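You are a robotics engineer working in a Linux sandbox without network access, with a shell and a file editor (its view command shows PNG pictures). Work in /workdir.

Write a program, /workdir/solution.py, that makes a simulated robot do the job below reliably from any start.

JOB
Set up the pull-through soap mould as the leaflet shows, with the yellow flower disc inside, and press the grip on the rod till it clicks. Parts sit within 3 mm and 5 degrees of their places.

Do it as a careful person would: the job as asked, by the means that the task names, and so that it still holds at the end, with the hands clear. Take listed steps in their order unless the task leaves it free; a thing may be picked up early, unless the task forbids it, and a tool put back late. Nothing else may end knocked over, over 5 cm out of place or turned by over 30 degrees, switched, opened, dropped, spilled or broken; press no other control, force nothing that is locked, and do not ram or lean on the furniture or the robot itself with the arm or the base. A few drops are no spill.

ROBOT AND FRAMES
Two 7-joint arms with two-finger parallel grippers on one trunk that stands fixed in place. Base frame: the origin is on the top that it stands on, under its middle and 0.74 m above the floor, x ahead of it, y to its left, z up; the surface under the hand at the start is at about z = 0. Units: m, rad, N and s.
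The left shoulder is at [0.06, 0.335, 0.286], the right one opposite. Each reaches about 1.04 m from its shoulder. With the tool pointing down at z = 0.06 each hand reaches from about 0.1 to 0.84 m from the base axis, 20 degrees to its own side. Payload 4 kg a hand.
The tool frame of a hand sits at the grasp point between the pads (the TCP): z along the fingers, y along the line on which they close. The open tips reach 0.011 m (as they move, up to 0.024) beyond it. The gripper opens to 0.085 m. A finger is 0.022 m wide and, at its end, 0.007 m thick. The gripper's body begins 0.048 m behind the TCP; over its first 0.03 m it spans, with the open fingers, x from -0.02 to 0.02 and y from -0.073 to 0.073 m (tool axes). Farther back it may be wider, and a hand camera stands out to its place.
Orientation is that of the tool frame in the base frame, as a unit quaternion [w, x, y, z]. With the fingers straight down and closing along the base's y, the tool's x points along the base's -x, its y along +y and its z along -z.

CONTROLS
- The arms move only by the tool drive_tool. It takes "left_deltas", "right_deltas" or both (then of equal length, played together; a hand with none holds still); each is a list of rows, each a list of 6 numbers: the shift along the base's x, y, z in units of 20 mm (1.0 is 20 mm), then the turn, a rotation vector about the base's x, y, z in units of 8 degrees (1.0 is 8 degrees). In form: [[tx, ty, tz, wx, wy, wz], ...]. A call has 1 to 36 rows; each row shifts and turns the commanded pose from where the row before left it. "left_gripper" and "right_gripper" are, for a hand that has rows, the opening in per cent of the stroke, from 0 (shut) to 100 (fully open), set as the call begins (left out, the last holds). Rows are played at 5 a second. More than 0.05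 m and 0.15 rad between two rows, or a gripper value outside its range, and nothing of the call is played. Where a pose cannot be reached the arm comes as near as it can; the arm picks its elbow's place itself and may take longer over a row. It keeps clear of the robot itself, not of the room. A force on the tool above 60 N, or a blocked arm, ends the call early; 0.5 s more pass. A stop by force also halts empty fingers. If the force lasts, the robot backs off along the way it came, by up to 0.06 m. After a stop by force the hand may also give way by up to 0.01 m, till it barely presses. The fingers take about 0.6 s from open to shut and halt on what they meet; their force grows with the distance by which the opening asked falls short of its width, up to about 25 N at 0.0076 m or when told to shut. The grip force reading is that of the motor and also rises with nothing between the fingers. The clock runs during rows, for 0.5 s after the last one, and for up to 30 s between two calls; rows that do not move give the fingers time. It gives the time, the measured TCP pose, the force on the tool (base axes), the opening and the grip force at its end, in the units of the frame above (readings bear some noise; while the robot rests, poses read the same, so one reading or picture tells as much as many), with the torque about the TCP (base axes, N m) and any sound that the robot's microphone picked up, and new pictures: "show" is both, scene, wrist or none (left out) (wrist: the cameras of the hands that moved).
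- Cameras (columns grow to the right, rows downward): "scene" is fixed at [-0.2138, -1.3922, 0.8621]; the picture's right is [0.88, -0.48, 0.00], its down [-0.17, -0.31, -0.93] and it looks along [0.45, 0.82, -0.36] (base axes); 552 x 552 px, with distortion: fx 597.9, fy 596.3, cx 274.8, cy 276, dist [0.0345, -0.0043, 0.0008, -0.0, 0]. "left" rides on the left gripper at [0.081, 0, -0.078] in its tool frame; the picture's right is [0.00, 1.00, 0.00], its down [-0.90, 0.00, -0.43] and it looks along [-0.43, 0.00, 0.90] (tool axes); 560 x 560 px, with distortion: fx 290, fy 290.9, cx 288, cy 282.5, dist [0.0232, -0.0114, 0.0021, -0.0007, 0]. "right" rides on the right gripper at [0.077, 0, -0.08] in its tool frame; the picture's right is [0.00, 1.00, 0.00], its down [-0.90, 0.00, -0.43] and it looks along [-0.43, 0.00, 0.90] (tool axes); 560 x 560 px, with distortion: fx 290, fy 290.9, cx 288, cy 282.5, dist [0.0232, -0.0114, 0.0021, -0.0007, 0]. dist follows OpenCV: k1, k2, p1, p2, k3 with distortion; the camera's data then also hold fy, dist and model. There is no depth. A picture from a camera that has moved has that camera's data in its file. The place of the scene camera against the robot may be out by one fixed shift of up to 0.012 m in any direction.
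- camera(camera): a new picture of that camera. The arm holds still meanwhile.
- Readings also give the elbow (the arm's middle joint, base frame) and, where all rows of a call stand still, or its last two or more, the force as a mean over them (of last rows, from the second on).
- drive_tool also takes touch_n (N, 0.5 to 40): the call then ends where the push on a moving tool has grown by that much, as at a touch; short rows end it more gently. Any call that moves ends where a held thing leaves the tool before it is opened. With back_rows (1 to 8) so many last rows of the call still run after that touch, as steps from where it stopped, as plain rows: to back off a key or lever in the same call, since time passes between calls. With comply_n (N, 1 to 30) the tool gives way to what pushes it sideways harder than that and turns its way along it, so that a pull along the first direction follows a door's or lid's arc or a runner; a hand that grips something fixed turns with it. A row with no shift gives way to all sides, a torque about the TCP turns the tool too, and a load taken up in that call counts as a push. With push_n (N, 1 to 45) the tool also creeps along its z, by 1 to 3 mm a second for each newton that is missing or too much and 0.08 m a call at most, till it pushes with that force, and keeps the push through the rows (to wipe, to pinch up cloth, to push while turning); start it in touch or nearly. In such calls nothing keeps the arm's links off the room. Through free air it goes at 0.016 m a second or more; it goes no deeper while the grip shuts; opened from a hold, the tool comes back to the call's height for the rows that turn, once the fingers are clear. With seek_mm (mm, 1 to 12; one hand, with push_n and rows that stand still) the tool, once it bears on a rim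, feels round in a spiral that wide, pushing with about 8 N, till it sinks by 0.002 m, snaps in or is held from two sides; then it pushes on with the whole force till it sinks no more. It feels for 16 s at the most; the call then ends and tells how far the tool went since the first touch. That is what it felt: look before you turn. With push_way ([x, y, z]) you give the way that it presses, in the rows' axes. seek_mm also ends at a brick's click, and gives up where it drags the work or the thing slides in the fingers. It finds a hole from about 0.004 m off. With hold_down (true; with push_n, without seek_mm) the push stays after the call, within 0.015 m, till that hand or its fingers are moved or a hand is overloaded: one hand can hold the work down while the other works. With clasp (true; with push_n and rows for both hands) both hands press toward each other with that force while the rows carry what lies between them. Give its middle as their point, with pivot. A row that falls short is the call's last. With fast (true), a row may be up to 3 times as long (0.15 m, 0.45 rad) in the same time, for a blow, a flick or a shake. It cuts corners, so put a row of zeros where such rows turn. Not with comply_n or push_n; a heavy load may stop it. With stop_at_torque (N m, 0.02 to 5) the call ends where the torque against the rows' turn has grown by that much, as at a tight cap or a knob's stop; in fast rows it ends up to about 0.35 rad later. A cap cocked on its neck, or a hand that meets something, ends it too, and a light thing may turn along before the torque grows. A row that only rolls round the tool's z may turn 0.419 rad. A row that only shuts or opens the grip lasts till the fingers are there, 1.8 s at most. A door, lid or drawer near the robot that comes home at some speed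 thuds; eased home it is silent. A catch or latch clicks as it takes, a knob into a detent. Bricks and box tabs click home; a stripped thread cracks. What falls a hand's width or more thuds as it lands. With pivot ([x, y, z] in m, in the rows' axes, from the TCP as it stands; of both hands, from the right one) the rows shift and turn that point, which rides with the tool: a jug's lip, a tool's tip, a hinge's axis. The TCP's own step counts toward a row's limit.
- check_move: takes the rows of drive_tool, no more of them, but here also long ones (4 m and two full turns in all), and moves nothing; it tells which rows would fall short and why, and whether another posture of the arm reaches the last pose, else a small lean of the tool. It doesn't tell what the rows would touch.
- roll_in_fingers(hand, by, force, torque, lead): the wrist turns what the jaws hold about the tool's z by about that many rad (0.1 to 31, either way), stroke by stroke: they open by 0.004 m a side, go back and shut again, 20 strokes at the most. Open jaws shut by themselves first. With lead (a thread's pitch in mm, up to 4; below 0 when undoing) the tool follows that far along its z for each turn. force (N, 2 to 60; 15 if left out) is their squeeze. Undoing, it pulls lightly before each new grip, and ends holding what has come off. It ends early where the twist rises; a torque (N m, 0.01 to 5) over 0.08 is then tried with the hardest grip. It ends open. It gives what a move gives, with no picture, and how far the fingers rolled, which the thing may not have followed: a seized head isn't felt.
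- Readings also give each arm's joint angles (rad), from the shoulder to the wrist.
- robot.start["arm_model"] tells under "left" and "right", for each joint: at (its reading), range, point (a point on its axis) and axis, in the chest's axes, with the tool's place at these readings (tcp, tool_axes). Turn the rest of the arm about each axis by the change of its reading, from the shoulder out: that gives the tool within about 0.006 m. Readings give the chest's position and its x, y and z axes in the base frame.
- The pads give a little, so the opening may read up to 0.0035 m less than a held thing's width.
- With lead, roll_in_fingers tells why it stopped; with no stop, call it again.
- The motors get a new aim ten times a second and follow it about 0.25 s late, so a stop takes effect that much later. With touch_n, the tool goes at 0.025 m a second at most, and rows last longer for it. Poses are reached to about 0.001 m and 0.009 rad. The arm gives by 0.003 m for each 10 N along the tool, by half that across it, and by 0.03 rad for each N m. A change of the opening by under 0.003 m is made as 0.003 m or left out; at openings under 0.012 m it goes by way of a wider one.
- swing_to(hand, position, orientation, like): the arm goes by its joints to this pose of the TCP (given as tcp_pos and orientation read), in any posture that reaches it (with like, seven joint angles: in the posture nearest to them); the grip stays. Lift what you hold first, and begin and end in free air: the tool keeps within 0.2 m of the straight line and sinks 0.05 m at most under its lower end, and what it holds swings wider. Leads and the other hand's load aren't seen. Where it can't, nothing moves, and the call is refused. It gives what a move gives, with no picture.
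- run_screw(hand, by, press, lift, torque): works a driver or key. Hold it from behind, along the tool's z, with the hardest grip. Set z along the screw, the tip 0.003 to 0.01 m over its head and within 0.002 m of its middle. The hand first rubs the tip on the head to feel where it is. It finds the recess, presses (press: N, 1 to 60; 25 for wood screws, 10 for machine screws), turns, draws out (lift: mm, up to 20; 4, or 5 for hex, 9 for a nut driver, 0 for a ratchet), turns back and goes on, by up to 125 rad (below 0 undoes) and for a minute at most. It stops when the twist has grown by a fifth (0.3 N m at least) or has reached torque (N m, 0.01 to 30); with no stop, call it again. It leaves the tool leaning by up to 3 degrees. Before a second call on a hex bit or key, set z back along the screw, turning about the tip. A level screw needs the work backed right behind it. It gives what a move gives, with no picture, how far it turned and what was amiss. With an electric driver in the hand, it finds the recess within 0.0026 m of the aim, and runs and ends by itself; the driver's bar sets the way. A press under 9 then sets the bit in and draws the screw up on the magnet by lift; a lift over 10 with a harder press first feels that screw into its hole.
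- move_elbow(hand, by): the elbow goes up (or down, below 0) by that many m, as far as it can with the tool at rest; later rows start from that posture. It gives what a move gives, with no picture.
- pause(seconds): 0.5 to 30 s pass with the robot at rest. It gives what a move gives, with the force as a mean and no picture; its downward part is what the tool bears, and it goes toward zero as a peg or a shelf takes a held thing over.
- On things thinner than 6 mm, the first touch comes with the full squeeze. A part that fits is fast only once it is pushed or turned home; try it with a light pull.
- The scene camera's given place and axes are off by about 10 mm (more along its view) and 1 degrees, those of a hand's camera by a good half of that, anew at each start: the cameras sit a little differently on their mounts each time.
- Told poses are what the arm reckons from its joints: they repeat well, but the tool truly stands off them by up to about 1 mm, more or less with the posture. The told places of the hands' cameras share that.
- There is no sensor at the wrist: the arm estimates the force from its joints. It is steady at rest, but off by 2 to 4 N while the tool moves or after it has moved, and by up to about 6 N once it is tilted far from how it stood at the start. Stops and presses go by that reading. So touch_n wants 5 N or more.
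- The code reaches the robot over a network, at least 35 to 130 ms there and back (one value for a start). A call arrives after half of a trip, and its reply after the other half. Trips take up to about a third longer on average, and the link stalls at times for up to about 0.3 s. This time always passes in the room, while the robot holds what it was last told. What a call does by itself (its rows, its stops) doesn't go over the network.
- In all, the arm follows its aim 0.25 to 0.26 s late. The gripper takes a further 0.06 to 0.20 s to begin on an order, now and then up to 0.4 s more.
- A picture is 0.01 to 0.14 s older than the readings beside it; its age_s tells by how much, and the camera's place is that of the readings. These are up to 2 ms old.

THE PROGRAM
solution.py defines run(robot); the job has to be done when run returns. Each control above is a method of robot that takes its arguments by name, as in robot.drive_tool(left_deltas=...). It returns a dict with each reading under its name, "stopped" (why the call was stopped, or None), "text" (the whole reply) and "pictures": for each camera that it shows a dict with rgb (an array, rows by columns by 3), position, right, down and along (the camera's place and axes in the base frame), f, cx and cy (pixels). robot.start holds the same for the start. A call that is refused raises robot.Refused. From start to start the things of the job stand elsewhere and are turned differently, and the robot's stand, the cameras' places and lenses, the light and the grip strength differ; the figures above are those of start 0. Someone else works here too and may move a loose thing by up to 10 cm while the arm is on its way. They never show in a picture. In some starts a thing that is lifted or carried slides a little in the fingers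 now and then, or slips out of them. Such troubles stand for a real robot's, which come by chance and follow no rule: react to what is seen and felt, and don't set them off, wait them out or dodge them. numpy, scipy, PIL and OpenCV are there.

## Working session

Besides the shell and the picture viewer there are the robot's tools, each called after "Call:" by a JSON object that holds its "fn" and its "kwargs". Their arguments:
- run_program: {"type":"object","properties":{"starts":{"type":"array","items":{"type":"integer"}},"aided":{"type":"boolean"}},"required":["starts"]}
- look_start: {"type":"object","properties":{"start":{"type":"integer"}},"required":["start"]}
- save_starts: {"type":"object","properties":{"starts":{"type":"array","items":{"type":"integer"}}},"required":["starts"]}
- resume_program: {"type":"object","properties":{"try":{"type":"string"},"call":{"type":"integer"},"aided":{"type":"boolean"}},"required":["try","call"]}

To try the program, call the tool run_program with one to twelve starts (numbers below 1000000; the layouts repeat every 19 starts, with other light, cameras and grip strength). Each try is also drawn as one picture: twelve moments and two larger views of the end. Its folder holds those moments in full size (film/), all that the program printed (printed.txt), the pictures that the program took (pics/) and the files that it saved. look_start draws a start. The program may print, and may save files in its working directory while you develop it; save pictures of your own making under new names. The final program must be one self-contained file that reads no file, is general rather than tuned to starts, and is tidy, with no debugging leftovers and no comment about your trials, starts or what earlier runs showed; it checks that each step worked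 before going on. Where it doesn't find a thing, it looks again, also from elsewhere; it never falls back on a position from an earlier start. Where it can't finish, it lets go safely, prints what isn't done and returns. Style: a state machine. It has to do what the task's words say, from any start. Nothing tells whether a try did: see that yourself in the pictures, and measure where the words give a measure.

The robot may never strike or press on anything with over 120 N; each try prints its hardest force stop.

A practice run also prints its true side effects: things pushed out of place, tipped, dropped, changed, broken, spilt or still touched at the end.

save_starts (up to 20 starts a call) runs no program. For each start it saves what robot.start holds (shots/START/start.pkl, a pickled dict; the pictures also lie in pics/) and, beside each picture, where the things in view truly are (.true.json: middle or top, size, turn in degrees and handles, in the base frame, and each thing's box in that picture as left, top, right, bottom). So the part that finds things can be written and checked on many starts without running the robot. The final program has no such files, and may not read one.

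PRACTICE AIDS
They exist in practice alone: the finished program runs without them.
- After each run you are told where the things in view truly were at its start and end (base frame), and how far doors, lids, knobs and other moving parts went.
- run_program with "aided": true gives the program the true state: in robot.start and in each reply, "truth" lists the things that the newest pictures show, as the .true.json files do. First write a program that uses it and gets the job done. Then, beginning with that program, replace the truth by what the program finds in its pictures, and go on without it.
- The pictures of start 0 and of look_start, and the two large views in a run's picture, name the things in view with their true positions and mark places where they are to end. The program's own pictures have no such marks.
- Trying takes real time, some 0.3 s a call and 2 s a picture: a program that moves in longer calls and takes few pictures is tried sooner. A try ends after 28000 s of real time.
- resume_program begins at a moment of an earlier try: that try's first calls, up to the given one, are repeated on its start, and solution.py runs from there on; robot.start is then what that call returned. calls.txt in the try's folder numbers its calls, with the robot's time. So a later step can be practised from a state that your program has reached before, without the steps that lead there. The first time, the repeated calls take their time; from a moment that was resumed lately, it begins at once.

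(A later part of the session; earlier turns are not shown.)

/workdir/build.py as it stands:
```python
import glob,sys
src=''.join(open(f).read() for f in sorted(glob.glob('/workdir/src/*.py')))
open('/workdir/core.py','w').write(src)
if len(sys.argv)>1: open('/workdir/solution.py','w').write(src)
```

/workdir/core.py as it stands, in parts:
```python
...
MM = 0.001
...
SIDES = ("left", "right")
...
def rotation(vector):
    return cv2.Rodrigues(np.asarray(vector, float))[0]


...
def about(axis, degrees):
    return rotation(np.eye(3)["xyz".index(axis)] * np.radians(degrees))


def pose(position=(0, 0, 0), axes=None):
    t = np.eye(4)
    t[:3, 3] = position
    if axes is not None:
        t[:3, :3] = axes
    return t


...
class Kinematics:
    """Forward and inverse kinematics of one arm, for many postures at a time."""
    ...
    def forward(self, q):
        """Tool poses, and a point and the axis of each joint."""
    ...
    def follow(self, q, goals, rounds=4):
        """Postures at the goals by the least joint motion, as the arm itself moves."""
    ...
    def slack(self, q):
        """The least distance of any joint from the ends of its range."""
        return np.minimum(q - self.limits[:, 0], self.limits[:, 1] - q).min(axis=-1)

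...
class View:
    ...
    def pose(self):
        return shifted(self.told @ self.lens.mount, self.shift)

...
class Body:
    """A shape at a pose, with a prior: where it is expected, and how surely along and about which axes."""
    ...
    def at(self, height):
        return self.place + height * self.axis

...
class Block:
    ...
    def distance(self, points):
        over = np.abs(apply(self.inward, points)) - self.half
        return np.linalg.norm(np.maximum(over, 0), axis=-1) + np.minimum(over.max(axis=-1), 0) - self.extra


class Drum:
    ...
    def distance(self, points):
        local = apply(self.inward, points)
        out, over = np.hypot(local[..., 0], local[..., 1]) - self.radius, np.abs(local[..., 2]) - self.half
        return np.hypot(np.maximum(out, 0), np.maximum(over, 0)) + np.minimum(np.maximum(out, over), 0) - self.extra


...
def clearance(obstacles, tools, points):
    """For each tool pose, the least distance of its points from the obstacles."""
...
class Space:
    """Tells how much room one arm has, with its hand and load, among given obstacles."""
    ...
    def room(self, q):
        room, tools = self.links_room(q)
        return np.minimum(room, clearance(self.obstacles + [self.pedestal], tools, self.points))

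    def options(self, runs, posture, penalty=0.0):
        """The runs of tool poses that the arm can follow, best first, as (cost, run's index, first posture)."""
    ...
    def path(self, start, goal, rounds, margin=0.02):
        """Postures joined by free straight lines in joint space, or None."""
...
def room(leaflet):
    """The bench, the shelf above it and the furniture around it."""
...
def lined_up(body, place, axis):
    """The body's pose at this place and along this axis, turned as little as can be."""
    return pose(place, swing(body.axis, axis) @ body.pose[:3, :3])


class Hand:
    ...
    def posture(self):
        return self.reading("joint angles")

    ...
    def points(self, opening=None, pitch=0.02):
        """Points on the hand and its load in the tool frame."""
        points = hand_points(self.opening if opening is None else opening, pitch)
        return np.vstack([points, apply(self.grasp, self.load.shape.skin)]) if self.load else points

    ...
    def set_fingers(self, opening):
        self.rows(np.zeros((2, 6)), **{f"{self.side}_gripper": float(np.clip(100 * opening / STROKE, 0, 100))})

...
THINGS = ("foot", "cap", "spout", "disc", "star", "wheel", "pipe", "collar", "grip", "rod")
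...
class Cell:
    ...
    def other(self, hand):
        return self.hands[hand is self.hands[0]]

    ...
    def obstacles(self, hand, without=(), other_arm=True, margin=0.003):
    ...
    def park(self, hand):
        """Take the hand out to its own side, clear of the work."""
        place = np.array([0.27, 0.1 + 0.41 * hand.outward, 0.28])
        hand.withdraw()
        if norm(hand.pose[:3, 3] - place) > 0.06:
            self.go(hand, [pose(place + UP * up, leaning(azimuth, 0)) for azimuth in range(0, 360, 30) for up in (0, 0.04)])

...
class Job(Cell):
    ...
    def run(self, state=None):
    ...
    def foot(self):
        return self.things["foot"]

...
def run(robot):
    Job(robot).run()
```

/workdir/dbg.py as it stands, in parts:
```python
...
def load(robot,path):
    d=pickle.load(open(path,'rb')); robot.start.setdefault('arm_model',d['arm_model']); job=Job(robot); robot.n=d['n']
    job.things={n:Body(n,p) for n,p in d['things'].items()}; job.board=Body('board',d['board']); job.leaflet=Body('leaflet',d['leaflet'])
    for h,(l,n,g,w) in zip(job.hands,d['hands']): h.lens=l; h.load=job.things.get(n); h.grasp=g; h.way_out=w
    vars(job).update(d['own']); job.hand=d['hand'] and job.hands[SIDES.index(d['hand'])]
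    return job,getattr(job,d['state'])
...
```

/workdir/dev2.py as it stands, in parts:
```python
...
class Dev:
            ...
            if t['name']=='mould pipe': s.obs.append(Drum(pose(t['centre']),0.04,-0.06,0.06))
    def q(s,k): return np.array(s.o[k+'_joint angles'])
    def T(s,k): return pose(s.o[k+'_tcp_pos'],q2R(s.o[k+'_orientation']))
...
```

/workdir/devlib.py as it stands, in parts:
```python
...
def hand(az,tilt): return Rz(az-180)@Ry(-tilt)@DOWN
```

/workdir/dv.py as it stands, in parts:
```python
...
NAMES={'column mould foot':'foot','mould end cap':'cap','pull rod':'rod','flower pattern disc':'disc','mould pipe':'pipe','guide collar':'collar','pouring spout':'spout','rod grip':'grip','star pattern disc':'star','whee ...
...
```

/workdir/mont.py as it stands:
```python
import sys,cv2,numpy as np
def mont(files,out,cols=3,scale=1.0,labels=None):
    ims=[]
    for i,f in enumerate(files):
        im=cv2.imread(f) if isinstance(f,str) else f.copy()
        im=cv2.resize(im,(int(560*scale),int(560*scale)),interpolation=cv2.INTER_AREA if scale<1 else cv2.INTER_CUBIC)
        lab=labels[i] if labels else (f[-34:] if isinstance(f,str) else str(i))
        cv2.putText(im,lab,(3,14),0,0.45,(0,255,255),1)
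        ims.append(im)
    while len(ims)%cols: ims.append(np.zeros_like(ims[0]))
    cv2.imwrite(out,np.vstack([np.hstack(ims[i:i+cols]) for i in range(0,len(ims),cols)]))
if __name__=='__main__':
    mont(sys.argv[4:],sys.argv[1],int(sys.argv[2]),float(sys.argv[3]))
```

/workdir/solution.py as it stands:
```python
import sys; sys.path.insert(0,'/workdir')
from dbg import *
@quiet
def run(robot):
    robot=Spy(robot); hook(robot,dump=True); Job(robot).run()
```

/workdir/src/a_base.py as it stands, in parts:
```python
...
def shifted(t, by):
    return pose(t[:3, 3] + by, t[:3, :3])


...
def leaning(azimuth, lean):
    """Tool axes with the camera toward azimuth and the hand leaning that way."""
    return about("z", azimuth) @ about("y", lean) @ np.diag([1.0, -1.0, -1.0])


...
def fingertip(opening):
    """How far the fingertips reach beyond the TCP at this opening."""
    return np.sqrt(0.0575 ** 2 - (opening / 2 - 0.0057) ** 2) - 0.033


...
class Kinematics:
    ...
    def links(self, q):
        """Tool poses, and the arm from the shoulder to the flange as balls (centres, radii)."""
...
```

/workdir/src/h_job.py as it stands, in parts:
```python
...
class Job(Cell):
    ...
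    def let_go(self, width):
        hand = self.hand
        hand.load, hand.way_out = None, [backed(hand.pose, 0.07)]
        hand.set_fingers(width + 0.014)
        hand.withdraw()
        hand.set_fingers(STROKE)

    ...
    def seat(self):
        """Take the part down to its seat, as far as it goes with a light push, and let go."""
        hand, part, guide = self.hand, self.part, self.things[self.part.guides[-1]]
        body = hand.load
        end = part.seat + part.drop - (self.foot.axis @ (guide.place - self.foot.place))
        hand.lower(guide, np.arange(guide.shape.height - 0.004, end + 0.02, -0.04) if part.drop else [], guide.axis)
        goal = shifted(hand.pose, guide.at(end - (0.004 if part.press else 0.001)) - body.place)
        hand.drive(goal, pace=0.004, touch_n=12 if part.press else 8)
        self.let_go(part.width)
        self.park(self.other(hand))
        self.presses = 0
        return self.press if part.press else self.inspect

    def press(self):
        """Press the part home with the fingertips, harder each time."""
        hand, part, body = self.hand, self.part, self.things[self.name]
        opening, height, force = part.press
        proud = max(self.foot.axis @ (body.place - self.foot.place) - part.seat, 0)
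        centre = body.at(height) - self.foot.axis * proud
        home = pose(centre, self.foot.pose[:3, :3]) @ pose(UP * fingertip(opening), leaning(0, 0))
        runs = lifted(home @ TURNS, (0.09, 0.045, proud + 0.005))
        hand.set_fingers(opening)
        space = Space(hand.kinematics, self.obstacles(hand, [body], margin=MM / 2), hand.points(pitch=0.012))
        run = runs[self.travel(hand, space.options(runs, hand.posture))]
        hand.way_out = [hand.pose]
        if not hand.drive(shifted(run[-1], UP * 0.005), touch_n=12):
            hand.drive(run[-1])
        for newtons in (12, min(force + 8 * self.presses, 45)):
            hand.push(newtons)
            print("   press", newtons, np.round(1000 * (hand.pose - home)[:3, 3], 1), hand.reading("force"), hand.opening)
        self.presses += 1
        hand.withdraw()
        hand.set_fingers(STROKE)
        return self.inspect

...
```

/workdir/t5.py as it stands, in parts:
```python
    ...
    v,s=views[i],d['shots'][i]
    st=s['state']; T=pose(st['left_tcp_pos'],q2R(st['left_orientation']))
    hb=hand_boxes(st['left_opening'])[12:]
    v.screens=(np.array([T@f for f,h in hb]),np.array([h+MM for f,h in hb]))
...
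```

View /workdir/start0/pics/000_scene.png

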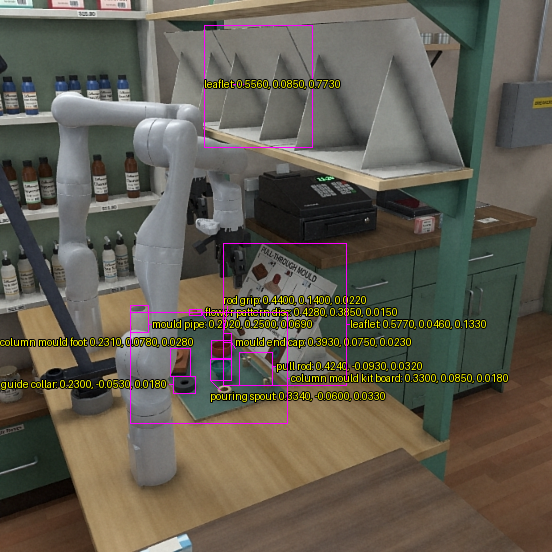

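```bash
cd /workdir && cat spy.py; ls runs/019_start7 | head -40; sed -n 44,56p runs/019_start7/calls.txt | cut -c1-400; sed -n 205,212p runs/019_start5/calls.txt | cut -c1-600; grep -n "press\|==" runs/019_start7/log.txt | head -20
```

```text
# development wrapper: logs calls, keeps pictures with their state
import sys; sys.path.insert(0,'/workdir')
import core,pickle,time,numpy as np
class Spy:
    def __init__(s,robot,verbose=False):
        s._r=robot; s.start=robot.start; s.Refused=robot.Refused; s.n=0; s.verbose=verbose; s.truth={}; s.note(robot.start)
    def note(s,o):
        for t in o.get('truth') or []:
            if t['centre'][2]<0.55: s.truth[t['name']]=t
    def __getattr__(s,name):
        f=getattr(s._r,name)
        def g(**k):
            try: o=f(**k)
            except s.Refused as e:
                print('   !! refused',name,e,{a:np.round(b,2).tolist() if isinstance(b,list) else b for a,b in k.items() if 'deltas' not in a}); raise
            s.n+=1; s.note(o)
            extra=[l for l in o['text'].split('\n') if not l.startswith(('t:','left_','right_','chest','head pan','left joints','right joints','picture','truth','stops so far'))]
            if name!='camera' and (extra or s.verbose): print('   #%d %s'%(s.n,name),' | '.join(extra)[:400])
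            return o
        return g
calls.txt
film
film.png
fit001.pkl
fit001_0.jpg
fit002.pkl
fit002_0.jpg
fit003.pkl
fit003_0.jpg
fit005.pkl
fit005_0.jpg
fit005_1.jpg
fit006.pkl
fit006_0.jpg
fit006_1.jpg
fit007.pkl
fit007_0.jpg
fit008.pkl
fit008_0.jpg
fit009.pkl
fit009_0.jpg
fit011.pkl
fit011_0.jpg
fit011_1.jpg
fit012.pkl
fit012_0.jpg
fit012_1.jpg
log.txt
pics
printed.txt
s0021.pkl
s0033.pkl
s0044.pkl
s0050.pkl
s0051.pkl
s0055.pkl
s0066.pkl
s0073.pkl
s0079.pkl
s0116.pkl
44 88.2 s drive_tool
45 89.7 s drive_tool
46 91.3 s drive_tool
47 93.4 s drive_tool
48 94.6 s drive_tool
49 97.0 s swing_to
50 99.4 s swing_to
51 101.1 s drive_tool
52 102.1 s drive_tool
53 104.2 s swing_to
54 106.3 s swing_to
55 107.9 s drive_tool
56 110.5 s drive_tool
205 397.2 s drive_tool
206 398.7 s drive_tool
207 400.9 s drive_tool
208 404.5 s swing_to
209 406.5 s swing_to
210 413.2 s drive_tool
211 414.0 s drive_tool
212 416.8 s swing_to
1:== orient None None #0 t0 real 0
2:== choose None None #21 t42 real 54
3:== fetch cap None #21 t42 real 54
7:== carry cap right #33 t74 real 79
11:== seat cap right #44 t88 real 100
12:== press cap right #50 t99 real 110
13:press (cap): there is no free way for the right arm
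14:== recover cap right #51 t101 real 111
15:== choose cap right #55 t108 real 116
16:== fetch cap right #55 t108 real 116
20:== carry cap right #66 t125 real 135
25:== recover cap right #73 t133 real 151
26:== choose cap right #79 t145 real 168
28:== recover cap right #116 t259 real 326
29:== choose cap right #120 t269 real 338
31:== choose cap right #158 t384 real 487
32:== carry cap right #158 t384 real 487
34:== recover cap right #158 t384 real 487
35:== choose cap right #162 t396 real 501
36:== carry cap right #162 t396 real 501
```

```bash
cd /workdir && ls shots | tr '\n' ' '; python3 - <<'E'
import json,glob,pickle
f=sorted(glob.glob('shots/1/**/*.true.json',recursive=True)); print(f)
d=json.load(open([x for x in f if 'scene' in x][0]))
for t in (d if isinstance(d,list) else d['things']): print(json.dumps(t)[:420])
E
cat t9.py; ls runs/013_start38
```

```text
0 1 10 11 12 13 14 15 16 17 18 2 3 4 5 6 7 8 9 ['shots/1/pics/000_left.true.json', 'shots/1/pics/000_right.true.json', 'shots/1/pics/000_scene.true.json']
{"name": "column mould foot", "centre": [0.17, -0.073, 0.027], "size": [0.11, 0.11, 0.038], "yaw": 91.0, "tilt": 2, "foot_top_z": [0.005, 0.048], "box": [312, 274, 351, 312]}
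{"name": "mould end cap", "centre": [0.357, 0.213, 0.023], "size": [0.057, 0.057, 0.028], "yaw": 165.0, "tilt": 0, "foot_top_z": [0.009, 0.037], "box": [263, 221, 278, 237]}
{"name": "pull rod", "centre": [0.38, -0.039, 0.032], "size": [0.016, 0.016, 0.186], "yaw": 1.0, "tilt": 90, "foot_top_z": [0.022, 0.042], "box": [311, 231, 360, 245]}
{"name": "flower pattern disc", "centre": [0.282, 0.321, 0.018], "size": [0.043, 0.043, 0.017], "yaw": 2.0, "tilt": 0, "foot_top_z": [0.009, 0.026], "box": [233, 235, 244, 244]}
{"name": "mould pipe", "centre": [0.382, 0.419, 0.069], "size": [0.05, 0.05, 0.12], "yaw": 94.0, "tilt": 0, "foot_top_z": [0.009, 0.129], "box": [211, 188, 231, 218]}
{"name": "guide collar", "centre": [0.21, 0.027, 0.018], "size": [0.057, 0.057, 0.017], "yaw": -94.0, "tilt": 0, "foot_top_z": [0.009, 0.026], "box": [298, 267, 315, 283]}
{"name": "pouring spout", "centre": [0.302, -0.174, 0.019], "size": [0.056, 0.056, 0.047], "yaw": 50.0, "tilt": 63, "foot_top_z": [-0.017, 0.054], "box": [359, 263, 377, 278]}
{"name": "rod grip", "centre": [0.361, 0.118, 0.022], "size": [0.022, 0.022, 0.025], "yaw": -176.0, "tilt": 0, "foot_top_z": [0.009, 0.034], "box": [291, 231, 297, 238]}
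{"name": "leaflet", "centre": [0.53, 0.135, 0.133], "size": [0.42, 0.193, 0.265], "yaw": -90.0, "tilt": 0, "foot_top_z": [0.0, 0.265], "box": [246, 129, 379, 233]}
{"name": "column mould kit board", "centre": [0.282, 0.137, 0.018], "size": [0.58, 0.26, 0.036], "yaw": -89.0, "tilt": 0, "foot_top_z": [0.0, 0.036], "box": [207, 209, 364, 303]}
{"name": "star pattern disc", "centre": [0.235, 0.239, 0.018], "size": [0.043, 0.043, 0.017], "yaw": -89.0, "tilt": 0, "foot_top_z": [0.009, 0.026], "box": [249, 250, 260, 260]}
{"name": "wheel pattern disc", "centre": [0.232, 0.383, 0.018], "size": [0.043, 0.043, 0.017], "yaw": -89.0, "tilt": 0, "foot_top_z": [0.009, 0.026], "box": [214, 241, 225, 251]}
from dv import *
import glob,sys,time
def level(b):
    for z in (0,BOARD_TOP):
        if b.tilt<1.5 and abs(b.place[2]-z)<0.004 and b.name!='foot':
            p=b.pose; b.pose=pose([*b.place[:2],z],swing(b.axis,UP)@p[:3,:3]); b.expect((30,30,.15),(.2,.2,30)); b.pose=p; return b
    return b.expect((30,30,30),(30,30,30))
def one(path):
    t0=time.time(); d,lenses,views=load2(path); out=[path[9:16]]
    T={NAMES[t['name']]:t for t in d['truth']}
    for v in views[:2]: v.balance()
    B={}
    board,leaflet=(find_sheet(n,views[:2]) for n in('board','leaflet'))
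    blk=Block.between((-0.008,-0.222,-0.005),(0.2,0.222,0.34),leaflet.pose)
    for v in views: v.screens=(np.vstack([v.screens[0],blk.frame[None]]),np.vstack([v.screens[1],blk.half]))
    sv=views[2:]; L=list(lenses.values())
    for n in('foot','cap','star','wheel'):
        g=sketches(n,sv,(),levels=(BOARD_TOP,))
        g=[b for b in g if b.tilt<1]
        if g: B[n]=g[0].expect((15,15,3),(3,3,10))
    fit(list(B.values()),views,(15,12,8,5,4,3),lenses=L,play=MM)
    t1=time.time()
    for n in('foot','cap','spout','disc','star','wheel','pipe','collar','grip','rod'):
        b=find(n,sv,[x for m,x in B.items() if m!=n])
        if b: B[n]=level(b)
        else: B.pop(n,None); out.append('MISSING '+n)
    t2=time.time()
    fit(list(B.values()),views,(5,4,3,2,2),(),lenses=L,play=MM)
    E=[]
    for n,b in B.items():
        if n in T:
            e=(b.middle-T[n]['centre'])*1000; dt=min(abs(b.tilt-T[n]['tilt']),abs(180-b.tilt-T[n]['tilt']) if n=='pipe' else 999); E.append(e)
            out.append('%s %.1f/%.1f/%.2f'%(n[:2],norm(e),dt,b.support)+(' <<<<' if norm(e)>2.5 or dt>2.5 else ''))
    out.append('bias %s t %.0f %.0f %.0f'%(np.median(E,axis=0).round(1),t1-t0,t2-t1,time.time()-t2))
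    B['board']=board; B['leaflet']=leaflet
    return ' '.join(out),dict(path=path,lenses=lenses,poses={n:b.pose for n,b in B.items()})
if __name__=='__main__':
    from multiprocessing import Pool
    files=sorted(glob.glob('runs/01[34]_*/data.pkl'),key=lambda f:int(f.split('start')[1].split('/')[0]))
    if len(sys.argv)>1: files=[files[int(i)] for i in sys.argv[1:]]
    R=[]
    for o,r in Pool(2).imap(one,files): print(o,flush=True); R.append(r)
    if len(sys.argv)==1: pickle.dump(R,open('refs.pkl','wb'))
calls.txt
data.pkl
film
film.png
pics
printed.txt
solution.py
```

```bash
cd /workdir && cat > mock.py <<'E'
# kinematic stand-in for the robot: exercises the planning without pictures
import sys; sys.path.insert(0,'/workdir')
import core,pickle,json,time,functools
from core import *
from dv import NAMES
np.set_printoptions(suppress=True,linewidth=200,precision=3)
class Mock:
    class Refused(Exception): pass
    def __init__(s,layout):
        s.start=pickle.load(open('/workdir/shots/%d/start.pkl'%layout,'rb')); s.n=0; s.t=0
        s.k={h:Kinematics(s.start,h) for h in SIDES}; s.q={h:np.array(s.start[h+'_joint angles']) for h in SIDES}; s.o={h:0.085 for h in SIDES}; s.width=0.02; s.job=None; s.worst=[]
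        s.start.update(s.reply())
    def tool(s,h): return s.k[h].forward(s.q[h][None])[0][0]
    def reply(s,stopped=None):
        d={'stopped':stopped,'text':'','t':s.t}; s.n+=1
        for h in SIDES:
            t=s.tool(h); d[h+'_tcp_pos']=t[:3,3]; d[h+'_orientation']=np.roll(Rotation.from_matrix(t[:3,:3]).as_quat(),1); d[h+'_joint angles']=s.q[h]; d[h+'_opening']=s.o[h]; d[h+'_force']=np.zeros(3); d[h+'_torque']=np.zeros(3)
        return d
    def swing_to(s,hand,position,orientation,like):
        s.t+=1.5+np.abs(s.q[hand]-like).max(); s.q[hand]=np.array(like); return s.reply()
    def pause(s,seconds): s.t+=seconds; return s.reply()
    def drive_tool(s,**k):
        for h in SIDES:
            if h+'_deltas' not in k: continue
            t=s.tool(h)
            if h+'_gripper' in k: s.o[h]=k[h+'_gripper']*0.00085 or s.width
            for r in k[h+'_deltas']:
                t=pose(t[:3,3]+np.array(r[:3])*0.02,rotation(np.radians(8*np.array(r[3:])))@t[:3,:3]); q,ok=s.k[h].follow(s.q[h][None],t[None]); s.q[h]=q[0]; s.t+=0.2
                if not ok[0] or s.k[h].slack(q[0])<0: print('   !! out of range',h,q[0]); break
        s.t+=0.6
        return s.reply()
REFS={int(r['path'].split('start')[1].split('/')[0])%19:r for r in pickle.load(open('/workdir/refs.pkl','rb'))}
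def fake_among(body,trials,views,others): body.pose=trials[0]; body.support=1
core.fit_among=fake_among
class Dry(Job):
    def __init__(s,layout):
        super().__init__(Mock(layout)); s.layout=layout; s.poses=dict(REFS[layout]['poses']); s.robot.job=s
        for t in json.load(open('/workdir/shots/%d/pics/000_scene.true.json'%layout)):
            n=NAMES.get(t['name'])
            if n=='pipe' and t['tilt']>45:
                R=about('z',t['yaw'])@about('y',90); s.poses[n]=pose(np.array(t['centre'])-R[:,2]*0.06,R)
    def find_sheets(s): s.board,s.leaflet=(Body(n,s.poses[n]) for n in('board','leaflet'))
    def calibrate(s,views): s.things={n:Body(n,s.poses[n]) for n in THINGS}
    def look(s,hand): return None
    def refit(s,bodies,views,*a):
        for b in bodies: b.support=1
    def review(s,*a): pass
    def take(s,body,plans,width,*a,**k):
        s.robot.width=width; r=super().take(body,plans,width,*a,**k); s.robot.width=0; return r
def timed(job,verbose=True):
    log=[]
    for st in 'orient level_foot fetch carry seat press inspect recover finish give_up set_aside'.split():
        if not hasattr(job,st): continue
        def wrap(f):
            @functools.wraps(f)
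            def g():
                t=time.process_time(); n=job.robot.n
                try: return f()
                finally: log.append('%s/%s/%s %.0fs'%(f.__name__,job.name,job.hand and job.hand.side[0],time.process_time()-t))
            return g
        setattr(job,st,wrap(getattr(job,st)))
    return log
def one(layout):
    import io
    out=io.StringIO()
    with contextlib.redirect_stdout(out):
        job=Dry(layout); log=timed(job); t=time.process_time(); job.run()
    lines=[l for l in out.getvalue().split('\n') if l and not l.startswith(('RESULT','   press','   foot'))]
    return '%d: seated %d cpu %.0f t %.0f calls %d hands %s | %s | slow %s'%(layout,len(job.seated),time.process_time()-t,job.robot.t,job.robot.n,''.join(l.split('/')[2][0] for l in log if l.startswith('seat')),' ; '.join(dict.fromkeys(lines)),[l for l in log if float(l.split()[-1][:-1])>12])
if __name__=='__main__':
    from multiprocessing import Pool
    for o in Pool(2).imap(one,[int(a) for a in sys.argv[1:]] or range(19)): print(o,flush=True)
E
export OMP_NUM_THREADS=1 OPENBLAS_NUM_THREADS=1; python3 build.py; time python3 mock.py 5 7 12 2
```

```text
multiprocessing.pool.RemoteTraceback: 
"""
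Traceback (most recent call last):
  File "/workdir/mock.py", line 67, in one
    job=Dry(layout); log=timed(job); t=time.process_time(); job.run()
  File "/workdir/mock.py", line 39, in __init__
    n=NAMES.get(t['name'])
                ~^^^^^^^^
TypeError: string indices must be integers, not 'str'
"""

The above exception was the direct cause of the following exception:

Traceback (most recent call last):
  File "/workdir/mock.py", line 72, in <module>
    for o in Pool(2).imap(one,[int(a) for a in sys.argv[1:]] or range(19)): print(o,flush=True)
             ~~~~~~~~~~~~^^^^^^^^^^^^^^^^^^^^^^^^^^^^^^^^^^^^^^^^^^^^^^^^^
TypeError: string indices must be integers, not 'str'

real	0m0.613s
user	0m0.426s
sys	0m0.096s
```

```bash
cd /workdir && sed -i "s/000_scene.true.json'%layout)):/000_scene.true.json'%layout))['things']:/" mock.py && export OMP_NUM_THREADS=1 OPENBLAS_NUM_THREADS=1; time python3 mock.py 5 7 12 2
```

```text
5: seated 0 cpu 12 t 77 calls 47 hands r | press (cap): there is no free way for the right arm ; fetch (cap): no hand can take the cap | slow []
7: seated 0 cpu 9 t 78 calls 48 hands r | press (cap): there is no free way for the right arm ; fetch (cap): no hand can take the cap | slow []
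12: seated 0 cpu 21 t 130 calls 77 hands r | carry (cap): there is no free way for the left arm ; press (cap): there is no free way for the right arm ; fetch (cap): no hand can take the cap | slow []
2: seated 0 cpu 8 t 94 calls 55 hands r | press (cap): there is no free way for the right arm ; fetch (cap): no hand can take the cap | slow []
real	0m30.132s
user	0m48.718s
sys	0m1.384s
```

```bash
cd /workdir && export OMP_NUM_THREADS=1 OPENBLAS_NUM_THREADS=1; cat > t16.py <<'E'
from mock import *
job=Dry(5)
for st in('orient','choose','fetch','carry','seat'): getattr(job,st)()
hand,part,body=job.hand,job.part,job.things['cap']
opening,height,force=part.press
home=pose(body.at(height),job.foot.pose[:3,:3])@pose(UP*fingertip(opening),leaning(0,0))
print(body.place,job.foot.place,home)
hand.set_fingers(opening)
for o in job.obstacles(hand,[body],margin=MM/2):
    c=clearance([o],(shifted(home,UP*0.005))[None],hand.points(pitch=0.012))
    if c[0]<0.02: print(o,c,vars(o))
E
python3 t16.py
```

```text
[0.27  0.085 0.03 ] [0.27  0.085 0.008] [[ 1.     0.001  0.     0.27 ]
 [ 0.001 -1.    -0.002  0.085]
 [ 0.     0.002 -1.     0.062]
 [ 0.     0.     0.     1.   ]]
<core.Drum object at 0x7fda3678e040> [-0.005] {'inward': array([[ 1.   ,  0.001,  0.   , -0.27 ],
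       [-0.001,  1.   , -0.002, -0.085],
       [-0.   ,  0.002,  1.   , -0.027],
       [ 0.   ,  0.   ,  0.   ,  1.   ]]), 'radius': 0.0423, 'half': 0.019, 'extra': 0.0005}
<core.Block object at 0x7fda3678de80> [0.007] {'frame': array([[ 1.   , -0.001, -0.   ,  0.27 ],
       [ 0.001,  1.   ,  0.002,  0.085],
       [ 0.   , -0.002,  1.   ,  0.023],
       [ 0.   ,  0.   ,  0.   ,  1.   ]]), 'inward': array([[ 1.   ,  0.001,  0.   , -0.27 ],
       [-0.001,  1.   , -0.002, -0.085],
       [-0.   ,  0.002,  1.   , -0.023],
       [ 0.   ,  0.   ,  0.   ,  1.   ]]), 'half': array([0.055, 0.055, 0.011]), 'extra': 0.0005}
```

```bash
cd /workdir && export OMP_NUM_THREADS=1 OPENBLAS_NUM_THREADS=1; python3 - <<'E'
s=open('src/h_job.py').read()
s=s.replace("""        space = Space(hand.kinematics, self.obstacles(hand, [body], margin=MM / 2), hand.points(pitch=0.012))""","""        space = Space(hand.kinematics, self.obstacles(hand, [body, self.foot], margin=MM / 2), hand.points(pitch=0.012))""")
s=s.replace("""        self.let_go(part.width)
        self.park(self.other(hand))""","""        self.let_go(part.width)
        body.pose = lined_up(body, self.foot.at(max(self.foot.axis @ (body.place - self.foot.place) - part.drop, part.seat)), self.foot.axis)
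        self.park(self.other(hand))""")
open('src/h_job.py','w').write(s)
E
python3 build.py; time python3 mock.py
```

```text
0: seated 7 cpu 39 t 542 calls 294 hands rrlrlrl | The mould is set up. | slow []
1: seated 6 cpu 64 t 578 calls 317 hands llrlrlr | seat (grip): there is no free way for the left arm ; recover (grip): there is no free way for the left arm | slow []
2: seated 6 cpu 54 t 509 calls 275 hands rrrrrrr | seat (grip): there is no free way for the left arm ; recover (grip): there is no free way for the left arm | slow []
3: seated 7 cpu 35 t 513 calls 281 hands rrlllll | The mould is set up. | slow []
4: seated 5 cpu 37 t 437 calls 237 hands rrrrr | fetch (spout): no hand can take the spout | slow []
5: seated 7 cpu 36 t 483 calls 273 hands rrllllr | The mould is set up. | slow []
6: seated 7 cpu 37 t 548 calls 296 hands rrrrllr | The mould is set up. | slow []
7: seated 2 cpu 28 t 215 calls 111 hands rr | carry (disc): there is no free way for the right arm | slow []
8: seated 7 cpu 30 t 530 calls 289 hands rrrllll | The mould is set up. | slow []
9: seated 7 cpu 46 t 619 calls 334 hands rrlrrlr | The mould is set up. | slow []
10: seated 7 cpu 35 t 534 calls 289 hands rrrrlll | The mould is set up. | slow []
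11: seated 7 cpu 39 t 532 calls 290 hands rrllllr | The mould is set up. | slow []
12: seated 1 cpu 26 t 176 calls 101 hands r | carry (cap): there is no free way for the left arm ; carry (rod): there is no free way for the left arm | slow []
13: seated 7 cpu 46 t 608 calls 329 hands rrlrrlr | The mould is set up. | slow []
14: seated 7 cpu 38 t 573 calls 305 hands lrrrrll | The mould is set up. | slow []
15: seated 1 cpu 35 t 205 calls 103 hands r | carry (rod): there is no free way for the right arm | slow []
16: seated 7 cpu 47 t 615 calls 330 hands llrrlrl | The mould is set up. | slow []
17: seated 7 cpu 33 t 550 calls 297 hands rrrrrrl | The mould is set up. | slow []
18: seated 7 cpu 53 t 625 calls 335 hands rllrrrr | carry (disc): there is no free way for the right arm ; The mould is set up. | slow []
real	6m42.433s
user	12m9.626s
sys	0m28.034s
```

```bash
cd /workdir && export OMP_NUM_THREADS=1 OPENBLAS_NUM_THREADS=1; cat > t17.py <<'E'
from mock import *
import traceback
class Stop(Exception): pass
def diag(layout):
    job=Dry(layout); tr=job.travel; out=[]
    def travel(hand,options):
        try: return tr(hand,options)
        except Trouble:
            if job.name is None: raise
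            sp=Space(hand.kinematics,job.obstacles(hand),hand.points())
            out.append('%d %s %s by %s: options %d'%(layout,job.name,hand.side,[f.name for f in traceback.extract_stack()[-5:-1]],len(options)))
            out.append(' foot %s q %s tcp %s room %s'%(job.foot.place,hand.posture,hand.pose[:3,3],sp.room(hand.posture[None])))
            o=job.other(hand); out.append(' other q %s tcp %s z %s'%(o.posture,o.pose[:3,3],o.pose[:3,2]))
            for c,i,q in options[:40:7]: out.append('   %.1f q %s room %s tcp %s'%(c,q,sp.room(q[None]),hand.kinematics.forward(q[None])[0][0][:3,3]))
            pickle.dump(dict(q=job.robot.q,o=job.robot.o,things={n:b.pose for n,b in job.things.items()},load=job.hand.load and job.hand.load.name,grasp=job.hand.grasp,side=job.hand.side,name=job.name,seated=job.seated,options=options),open('v/fail%d.pkl'%layout,'wb'))
            raise Stop
    job.travel=travel
    import io
    try:
        with contextlib.redirect_stdout(io.StringIO()): job.run()
    except Stop: pass
    return '\n'.join(out)
if __name__=='__main__':
    from multiprocessing import Pool
    for o in Pool(2).imap(diag,[int(a) for a in sys.argv[1:]]): print(o,flush=True)
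E
time python3 t17.py 7 12 15 18 1 2
```

```text
7 disc right by ['run', 'carry', 'look_around', 'go']: options 25
 foot [0.27  0.136 0.008] q [ 0.093 -0.201  0.004  2.126  0.001  1.217  2.528] tcp [ 0.27 -0.31  0.28] room [0.05]
 other q [-1.727 -0.455 -2.579  1.644  0.193  1.613  0.694] tcp [0.27  0.129 0.28 ] z [ 0.005  0.615 -0.788]
   4.2 q [-0.79  -1.139 -2.549  1.536  0.929  1.513 -2.416] room [0.035] tcp [0.122 0.136 0.253]
   25.1 q [-0.695 -1.292 -2.222  1.599  0.731  1.221 -2.299] room [0.014] tcp [0.169 0.136 0.236]
   25.6 q [-0.902 -1.366 -2.244  1.199 -2.534 -1.564  1.05 ] room [0.016] tcp [0.172 0.162 0.236]
   26.0 q [-0.161  0.717 -0.814  1.6   -0.588  1.158  0.019] room [0.008] tcp [0.367 0.045 0.303]
12 cap left by ['run', 'carry', 'look_around', 'go']: options 181
 foot [0.197 0.081 0.009] q [-0.805  1.122 -1.017  2.038  0.005  0.932  0.144] tcp [0.294 0.172 0.125] room [0.022]
 other q [ 1.247  0.543  0.     1.842 -0.     0.756  0.672] tcp [0.197 0.081 0.108] z [-0. -0. -1.]
   3.6 q [ 0.666  0.82  -0.727  1.424  0.361  1.587 -0.392] room [0.018] tcp [ 0.246 -0.004  0.171]
   4.8 q [-2.525 -0.801  2.414  1.464 -2.771 -1.573  2.782] room [0.018] tcp [ 0.246 -0.004  0.171]
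   6.0 q [ 0.617  0.966 -0.318  1.205 -0.002  1.734 -0.379] room [0.027] tcp [0.304 0.019 0.142]
   6.9 q [-2.83  -1.144  2.156  1.239  0.408  1.797 -0.748] room [0.027] tcp [0.304 0.019 0.142]
   8.2 q [ 2.422  1.45  -0.758  2.405 -2.263 -1.693 -0.921] room [0.017] tcp [0.077 0.15  0.114]
   10.6 q [-0.247  1.05  -1.072  1.649  0.24   1.356 -1.116] room [0.019] tcp [0.316 0.113 0.142]
15 rod right by ['run', 'carry', 'look_around', 'go']: options 40
 foot [0.212 0.137 0.009] q [ 0.093 -0.232  0.004  2.014  0.001  1.36  -0.09 ] tcp [ 0.27 -0.31  0.32] room [0.05]
 other q [ 1.264  0.71   0.     1.685  0.279  1.727 -2.922] tcp [0.212 0.127 0.21 ] z [ 0.016  0.848 -0.53 ]
   3.0 q [-0.689 -0.953 -2.474  1.703  0.597  0.952 -0.306] room [0.027] tcp [0.079 0.141 0.141]
   3.7 q [-0.697 -1.181 -2.163  1.377  0.081  1.294  2.45 ] room [0.021] tcp [0.079 0.133 0.141]
   4.2 q [ 2.561  0.987  1.11   1.649 -0.087  1.009  1.516] room [0.015] tcp [0.088 0.137 0.157]
   4.9 q [-0.957 -1.375 -2.604  0.957 -2.567 -1.744  0.9  ] room [0.012] tcp [0.078 0.173 0.129]
   23.2 q [ 2.43   1.235  0.547  1.44   0.65   1.414 -2.418] room [0.017] tcp [0.073 0.137 0.129]
   24.3 q [ 2.32   1.467  0.854  1.103 -2.851 -1.555  0.999] room [0.031] tcp [0.118 0.162 0.101]
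18 disc right by ['run', 'carry', 'look_around', 'go']: options 57
 foot [0.243 0.19  0.009] q [ 0.093 -0.201  0.004  2.125  0.001  1.218  2.005] tcp [ 0.27 -0.31  0.28] room [0.05]
 other q [1.063 0.285 0.001 1.839 0.294 1.619 0.412] tcp [0.243 0.183 0.281] z [-0.012  0.616 -0.788]
   4.7 q [ 0.512  0.76   0.001  1.235 -0.943  1.627  0.211] room [0.015] tcp [0.36  0.127 0.303]
   5.3 q [ 2.562  0.847  0.717  1.771  0.953  1.199 -2.319] room [0.023] tcp [0.109 0.154 0.292]
   6.6 q [-2.485 -0.782 -2.776  1.225  2.028 -1.812 -2.826] room [0.012] tcp [0.36  0.127 0.303]
   24.8 q [-0.758 -1.333 -2.235  1.354 -2.439 -1.348  0.961] room [0.015] tcp [0.142 0.19  0.237]
   25.2 q [ 2.481  1.31   0.908  1.314  0.659  1.468 -2.122] room [0.018] tcp [0.095 0.19  0.254]
   25.8 q [ 2.46   1.143  0.993  1.428  0.531  1.249 -1.99 ] room [0.011] tcp [0.145 0.19  0.263]
1 grip left by ['run', 'seat', 'park', 'go']: options 518
 foot [ 0.19  -0.074  0.009] q [-0.421  1.051 -1.077  1.807 -0.497  1.201  2.09 ] tcp [0.288 0.024 0.292] room [0.02]
 other q [ 1.1   -0.035  0.003  1.892  0.     1.285  1.801] tcp [ 0.19  -0.074  0.308] z [ 0.  0. -1.]
   0.3 q [-0.71  -0.036  0.002  1.988  0.     1.19   2.284] room [0.05] tcp [0.27 0.51 0.28]
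   0.3 q [-0.71  -0.067  0.002  1.883  0.     1.326  0.713] room [0.05] tcp [0.27 0.51 0.32]
   0.4 q [-0.71  -0.036  0.002  1.988  0.     1.19  -1.381] room [0.05] tcp [0.27 0.51 0.28]
   0.5 q [-2.033 -0.133 -1.146  1.859 -0.125  1.34   2.491] room [0.05] tcp [0.27 0.51 0.32]
   0.6 q [-2.276 -0.126 -1.392  1.962 -0.132  1.205  1.457] room [0.05] tcp [0.27 0.51 0.28]
   0.6 q [-2.034 -0.132 -1.148  1.858 -0.124  1.34  -1.176] room [0.05] tcp [0.27 0.51 0.32]
2 grip left by ['run', 'seat', 'park', 'go']: options 340
 foot [0.263 0.176 0.008] q [-0.265 -0.578 -2.63   2.364  0.613  1.446 -2.768] tcp [0.123 0.177 0.291] room [0.026]
 other q [1.192 0.583 0.001 1.051 0.004 1.507 1.414] tcp [0.262 0.176 0.308] z [ 0.005 -0.002 -1.   ]
   0.4 q [-0.711 -0.067  0.003  1.883  0.     1.326 -2.428] room [0.05] tcp [0.27 0.51 0.32]
   0.4 q [-0.711 -0.036  0.002  1.988  0.     1.19  -0.857] room [0.05] tcp [0.27 0.51 0.28]
   0.5 q [-0.711 -0.068  0.002  1.883  0.     1.326  1.237] room [0.05] tcp [0.27 0.51 0.32]
   0.6 q [-2.538  0.129 -1.916  1.858  0.125  1.329 -2.553] room [0.05] tcp [0.27 0.51 0.32]
   0.6 q [-2.277 -0.125 -1.393  1.961 -0.131  1.205 -1.685] room [0.05] tcp [0.27 0.51 0.28]
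   0.7 q [-2.284  0.123 -1.659  1.961  0.132  1.194 -0.471] room [0.05] tcp [0.27 0.51 0.28]
real	1m13.521s
user	2m16.104s
sys	0m5.467s
```

```bash
cd /workdir && export OMP_NUM_THREADS=1 OPENBLAS_NUM_THREADS=1; cat > t18.py <<'E'
from mock import *
def restore(layout):
    d=pickle.load(open('v/fail%d.pkl'%layout,'rb')); job=Dry(layout); job.find_sheets(); job.robot.q=d['q']; job.robot.o=d['o']; job.hands[0].readings.update(job.robot.reply())
    job.things={n:Body(n,p) for n,p in d['things'].items()}; job.hand=job.hands[SIDES.index(d['side'])]; job.hand.load=job.things.get(d['load']); job.hand.grasp=d['grasp']; job.name=d['name']; job.seated=d['seated']
    return job,d['options']
if __name__=='__main__':
  for L in map(int,sys.argv[1:]):
    job,options=restore(L); hand=job.other(job.hand); obs=job.obstacles(hand); goal=options[0][2]
    print(L,'leaflet',job.leaflet.place)
    for q in np.linspace(hand.posture,goal,12):
        tools,c,r=hand.kinematics.links(q[None]); a=np.array([(o.distance(c)-r)[0] for o in obs]); i,j=np.unravel_index(a.argmin(),a.shape)
        h=np.array([clearance([o],tools,hand.points())[0] for o in obs])
        print('  tcp',tools[0,:3,3],'elbow',c[0,7],'link',j,'obs',i,type(obs[i]).__name__,'%.3f'%a.min(),'hand obs',h.argmin(),type(obs[h.argmin()]).__name__,'%.3f'%h.min(),len(obs))
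E
python3 t18.py 1 2 12
```

```text
1 leaflet [0.438 0.138 0.   ]
  tcp [0.288 0.024 0.292] elbow [0.393 0.505 0.477] link 8 obs 1 Block 0.020 hand obs 34 Block 0.048 35
  tcp [0.301 0.052 0.258] elbow [0.368 0.506 0.514] link 8 obs 1 Block -0.000 hand obs 0 Block 0.050 35
  tcp [0.316 0.088 0.23 ] elbow [0.34  0.504 0.549] link 8 obs 1 Block 0.006 hand obs 0 Block 0.050 35
  tcp [0.331 0.13  0.21 ] elbow [0.31  0.499 0.581] link 9 obs 1 Block 0.017 hand obs 0 Block 0.050 35
  tcp [0.344 0.178 0.197] elbow [0.277 0.491 0.61 ] link 10 obs 1 Block 0.018 hand obs 0 Block 0.050 35
  tcp [0.353 0.229 0.192] elbow [0.242 0.479 0.636] link 11 obs 1 Block 0.019 hand obs 0 Block 0.050 35
  tcp [0.356 0.281 0.194] elbow [0.206 0.465 0.658] link 12 obs 1 Block 0.020 hand obs 0 Block 0.050 35
  tcp [0.354 0.334 0.203] elbow [0.169 0.447 0.677] link 13 obs 1 Block 0.021 hand obs 0 Block 0.050 35
  tcp [0.344 0.384 0.217] elbow [0.132 0.426 0.691] link 14 obs 1 Block 0.021 hand obs 0 Block 0.050 35
  tcp [0.326 0.432 0.236] elbow [0.096 0.402 0.7  ] link 16 obs 1 Block 0.016 hand obs 0 Block 0.050 35
  tcp [0.302 0.474 0.257] elbow [0.06  0.375 0.706] link 16 obs 1 Block 0.025 hand obs 0 Block 0.050 35
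  tcp [0.27 0.51 0.28] elbow [0.025 0.347 0.706] link 16 obs 1 Block 0.060 hand obs 0 Block 0.050 35
2 leaflet [0.484 0.162 0.   ]
  tcp [0.123 0.177 0.291] elbow [-0.15   0.264  0.645] link 20 obs 9 Block 0.097 hand obs 34 Block 0.026 35
  tcp [0.146 0.195 0.296] elbow [-0.129  0.265  0.657] link 15 obs 9 Block 0.036 hand obs 34 Block -0.013 35
  tcp [0.165 0.213 0.298] elbow [-0.108  0.268  0.667] link 15 obs 9 Block -0.014 hand obs 34 Block -0.036 35
  tcp [0.181 0.23  0.299] elbow [-0.088  0.274  0.676] link 16 obs 9 Block -0.015 hand obs 34 Block -0.052 35
  tcp [0.197 0.246 0.3  ] elbow [-0.071  0.281  0.684] link 20 obs 34 Block -0.012 hand obs 34 Block -0.070 35
  tcp [0.215 0.264 0.302] elbow [-0.055  0.289  0.69 ] link 20 obs 34 Block -0.054 hand obs 34 Block -0.073 35
  tcp [0.233 0.285 0.305] elbow [-0.04   0.298  0.694] link 20 obs 34 Block -0.075 hand obs 34 Block -0.072 35
  tcp [0.253 0.313 0.309] elbow [-0.027  0.306  0.698] link 17 obs 33 Balls -0.072 hand obs 34 Block -0.060 35
  tcp [0.27  0.349 0.313] elbow [-0.016  0.315  0.701] link 16 obs 33 Balls -0.038 hand obs 34 Block -0.013 35
  tcp [0.281 0.395 0.316] elbow [-0.005  0.323  0.703] link 13 obs 33 Balls 0.047 hand obs 34 Block 0.043 35
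  tcp [0.283 0.449 0.319] elbow [0.005 0.331 0.705] link 16 obs 1 Block 0.086 hand obs 0 Block 0.050 35
  tcp [0.27 0.51 0.32] elbow [0.015 0.338 0.706] link 0 obs 34 Block 0.100 hand obs 0 Block 0.050 35
12 leaflet [0.439 0.084 0.   ]
  tcp [0.294 0.172 0.125] elbow [0.311 0.626 0.45 ] link 8 obs 3 Block 0.023 hand obs 34 Block 0.022 35
  tcp [0.29  0.162 0.118] elbow [0.344 0.588 0.461] link 7 obs 3 Block 0.004 hand obs 34 Block 0.011 35
  tcp [0.286 0.152 0.112] elbow [0.371 0.545 0.472] link 7 obs 3 Block 0.020 hand obs 34 Block 0.000 35
  tcp [0.284 0.141 0.108] elbow [0.392 0.5   0.482] link 8 obs 1 Block 0.019 hand obs 34 Block -0.009 35
  tcp [0.282 0.129 0.107] elbow [0.406 0.453 0.493] link 8 obs 1 Block 0.009 hand obs 34 Block -0.018 35
  tcp [0.281 0.116 0.108] elbow [0.413 0.406 0.503] link 8 obs 1 Block 0.000 hand obs 34 Block -0.027 35
  tcp [0.28  0.101 0.111] elbow [0.414 0.358 0.513] link 8 obs 1 Block -0.008 hand obs 34 Block -0.031 35
  tcp [0.278 0.084 0.118] elbow [0.408 0.312 0.523] link 8 obs 1 Block -0.013 hand obs 34 Block -0.023 35
  tcp [0.274 0.064 0.127] elbow [0.396 0.268 0.533] link 8 obs 1 Block -0.010 hand obs 34 Block -0.009 35
  tcp [0.268 0.042 0.139] elbow [0.378 0.227 0.543] link 7 obs 1 Block 0.001 hand obs 34 Block -0.001 35
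  tcp [0.259 0.02  0.153] elbow [0.356 0.19  0.552] link 7 obs 1 Block 0.003 hand obs 34 Block -0.000 35
  tcp [ 0.246 -0.004  0.171] elbow [0.328 0.157 0.561] link 7 obs 1 Block 0.018 hand obs 34 Block 0.018 35
```

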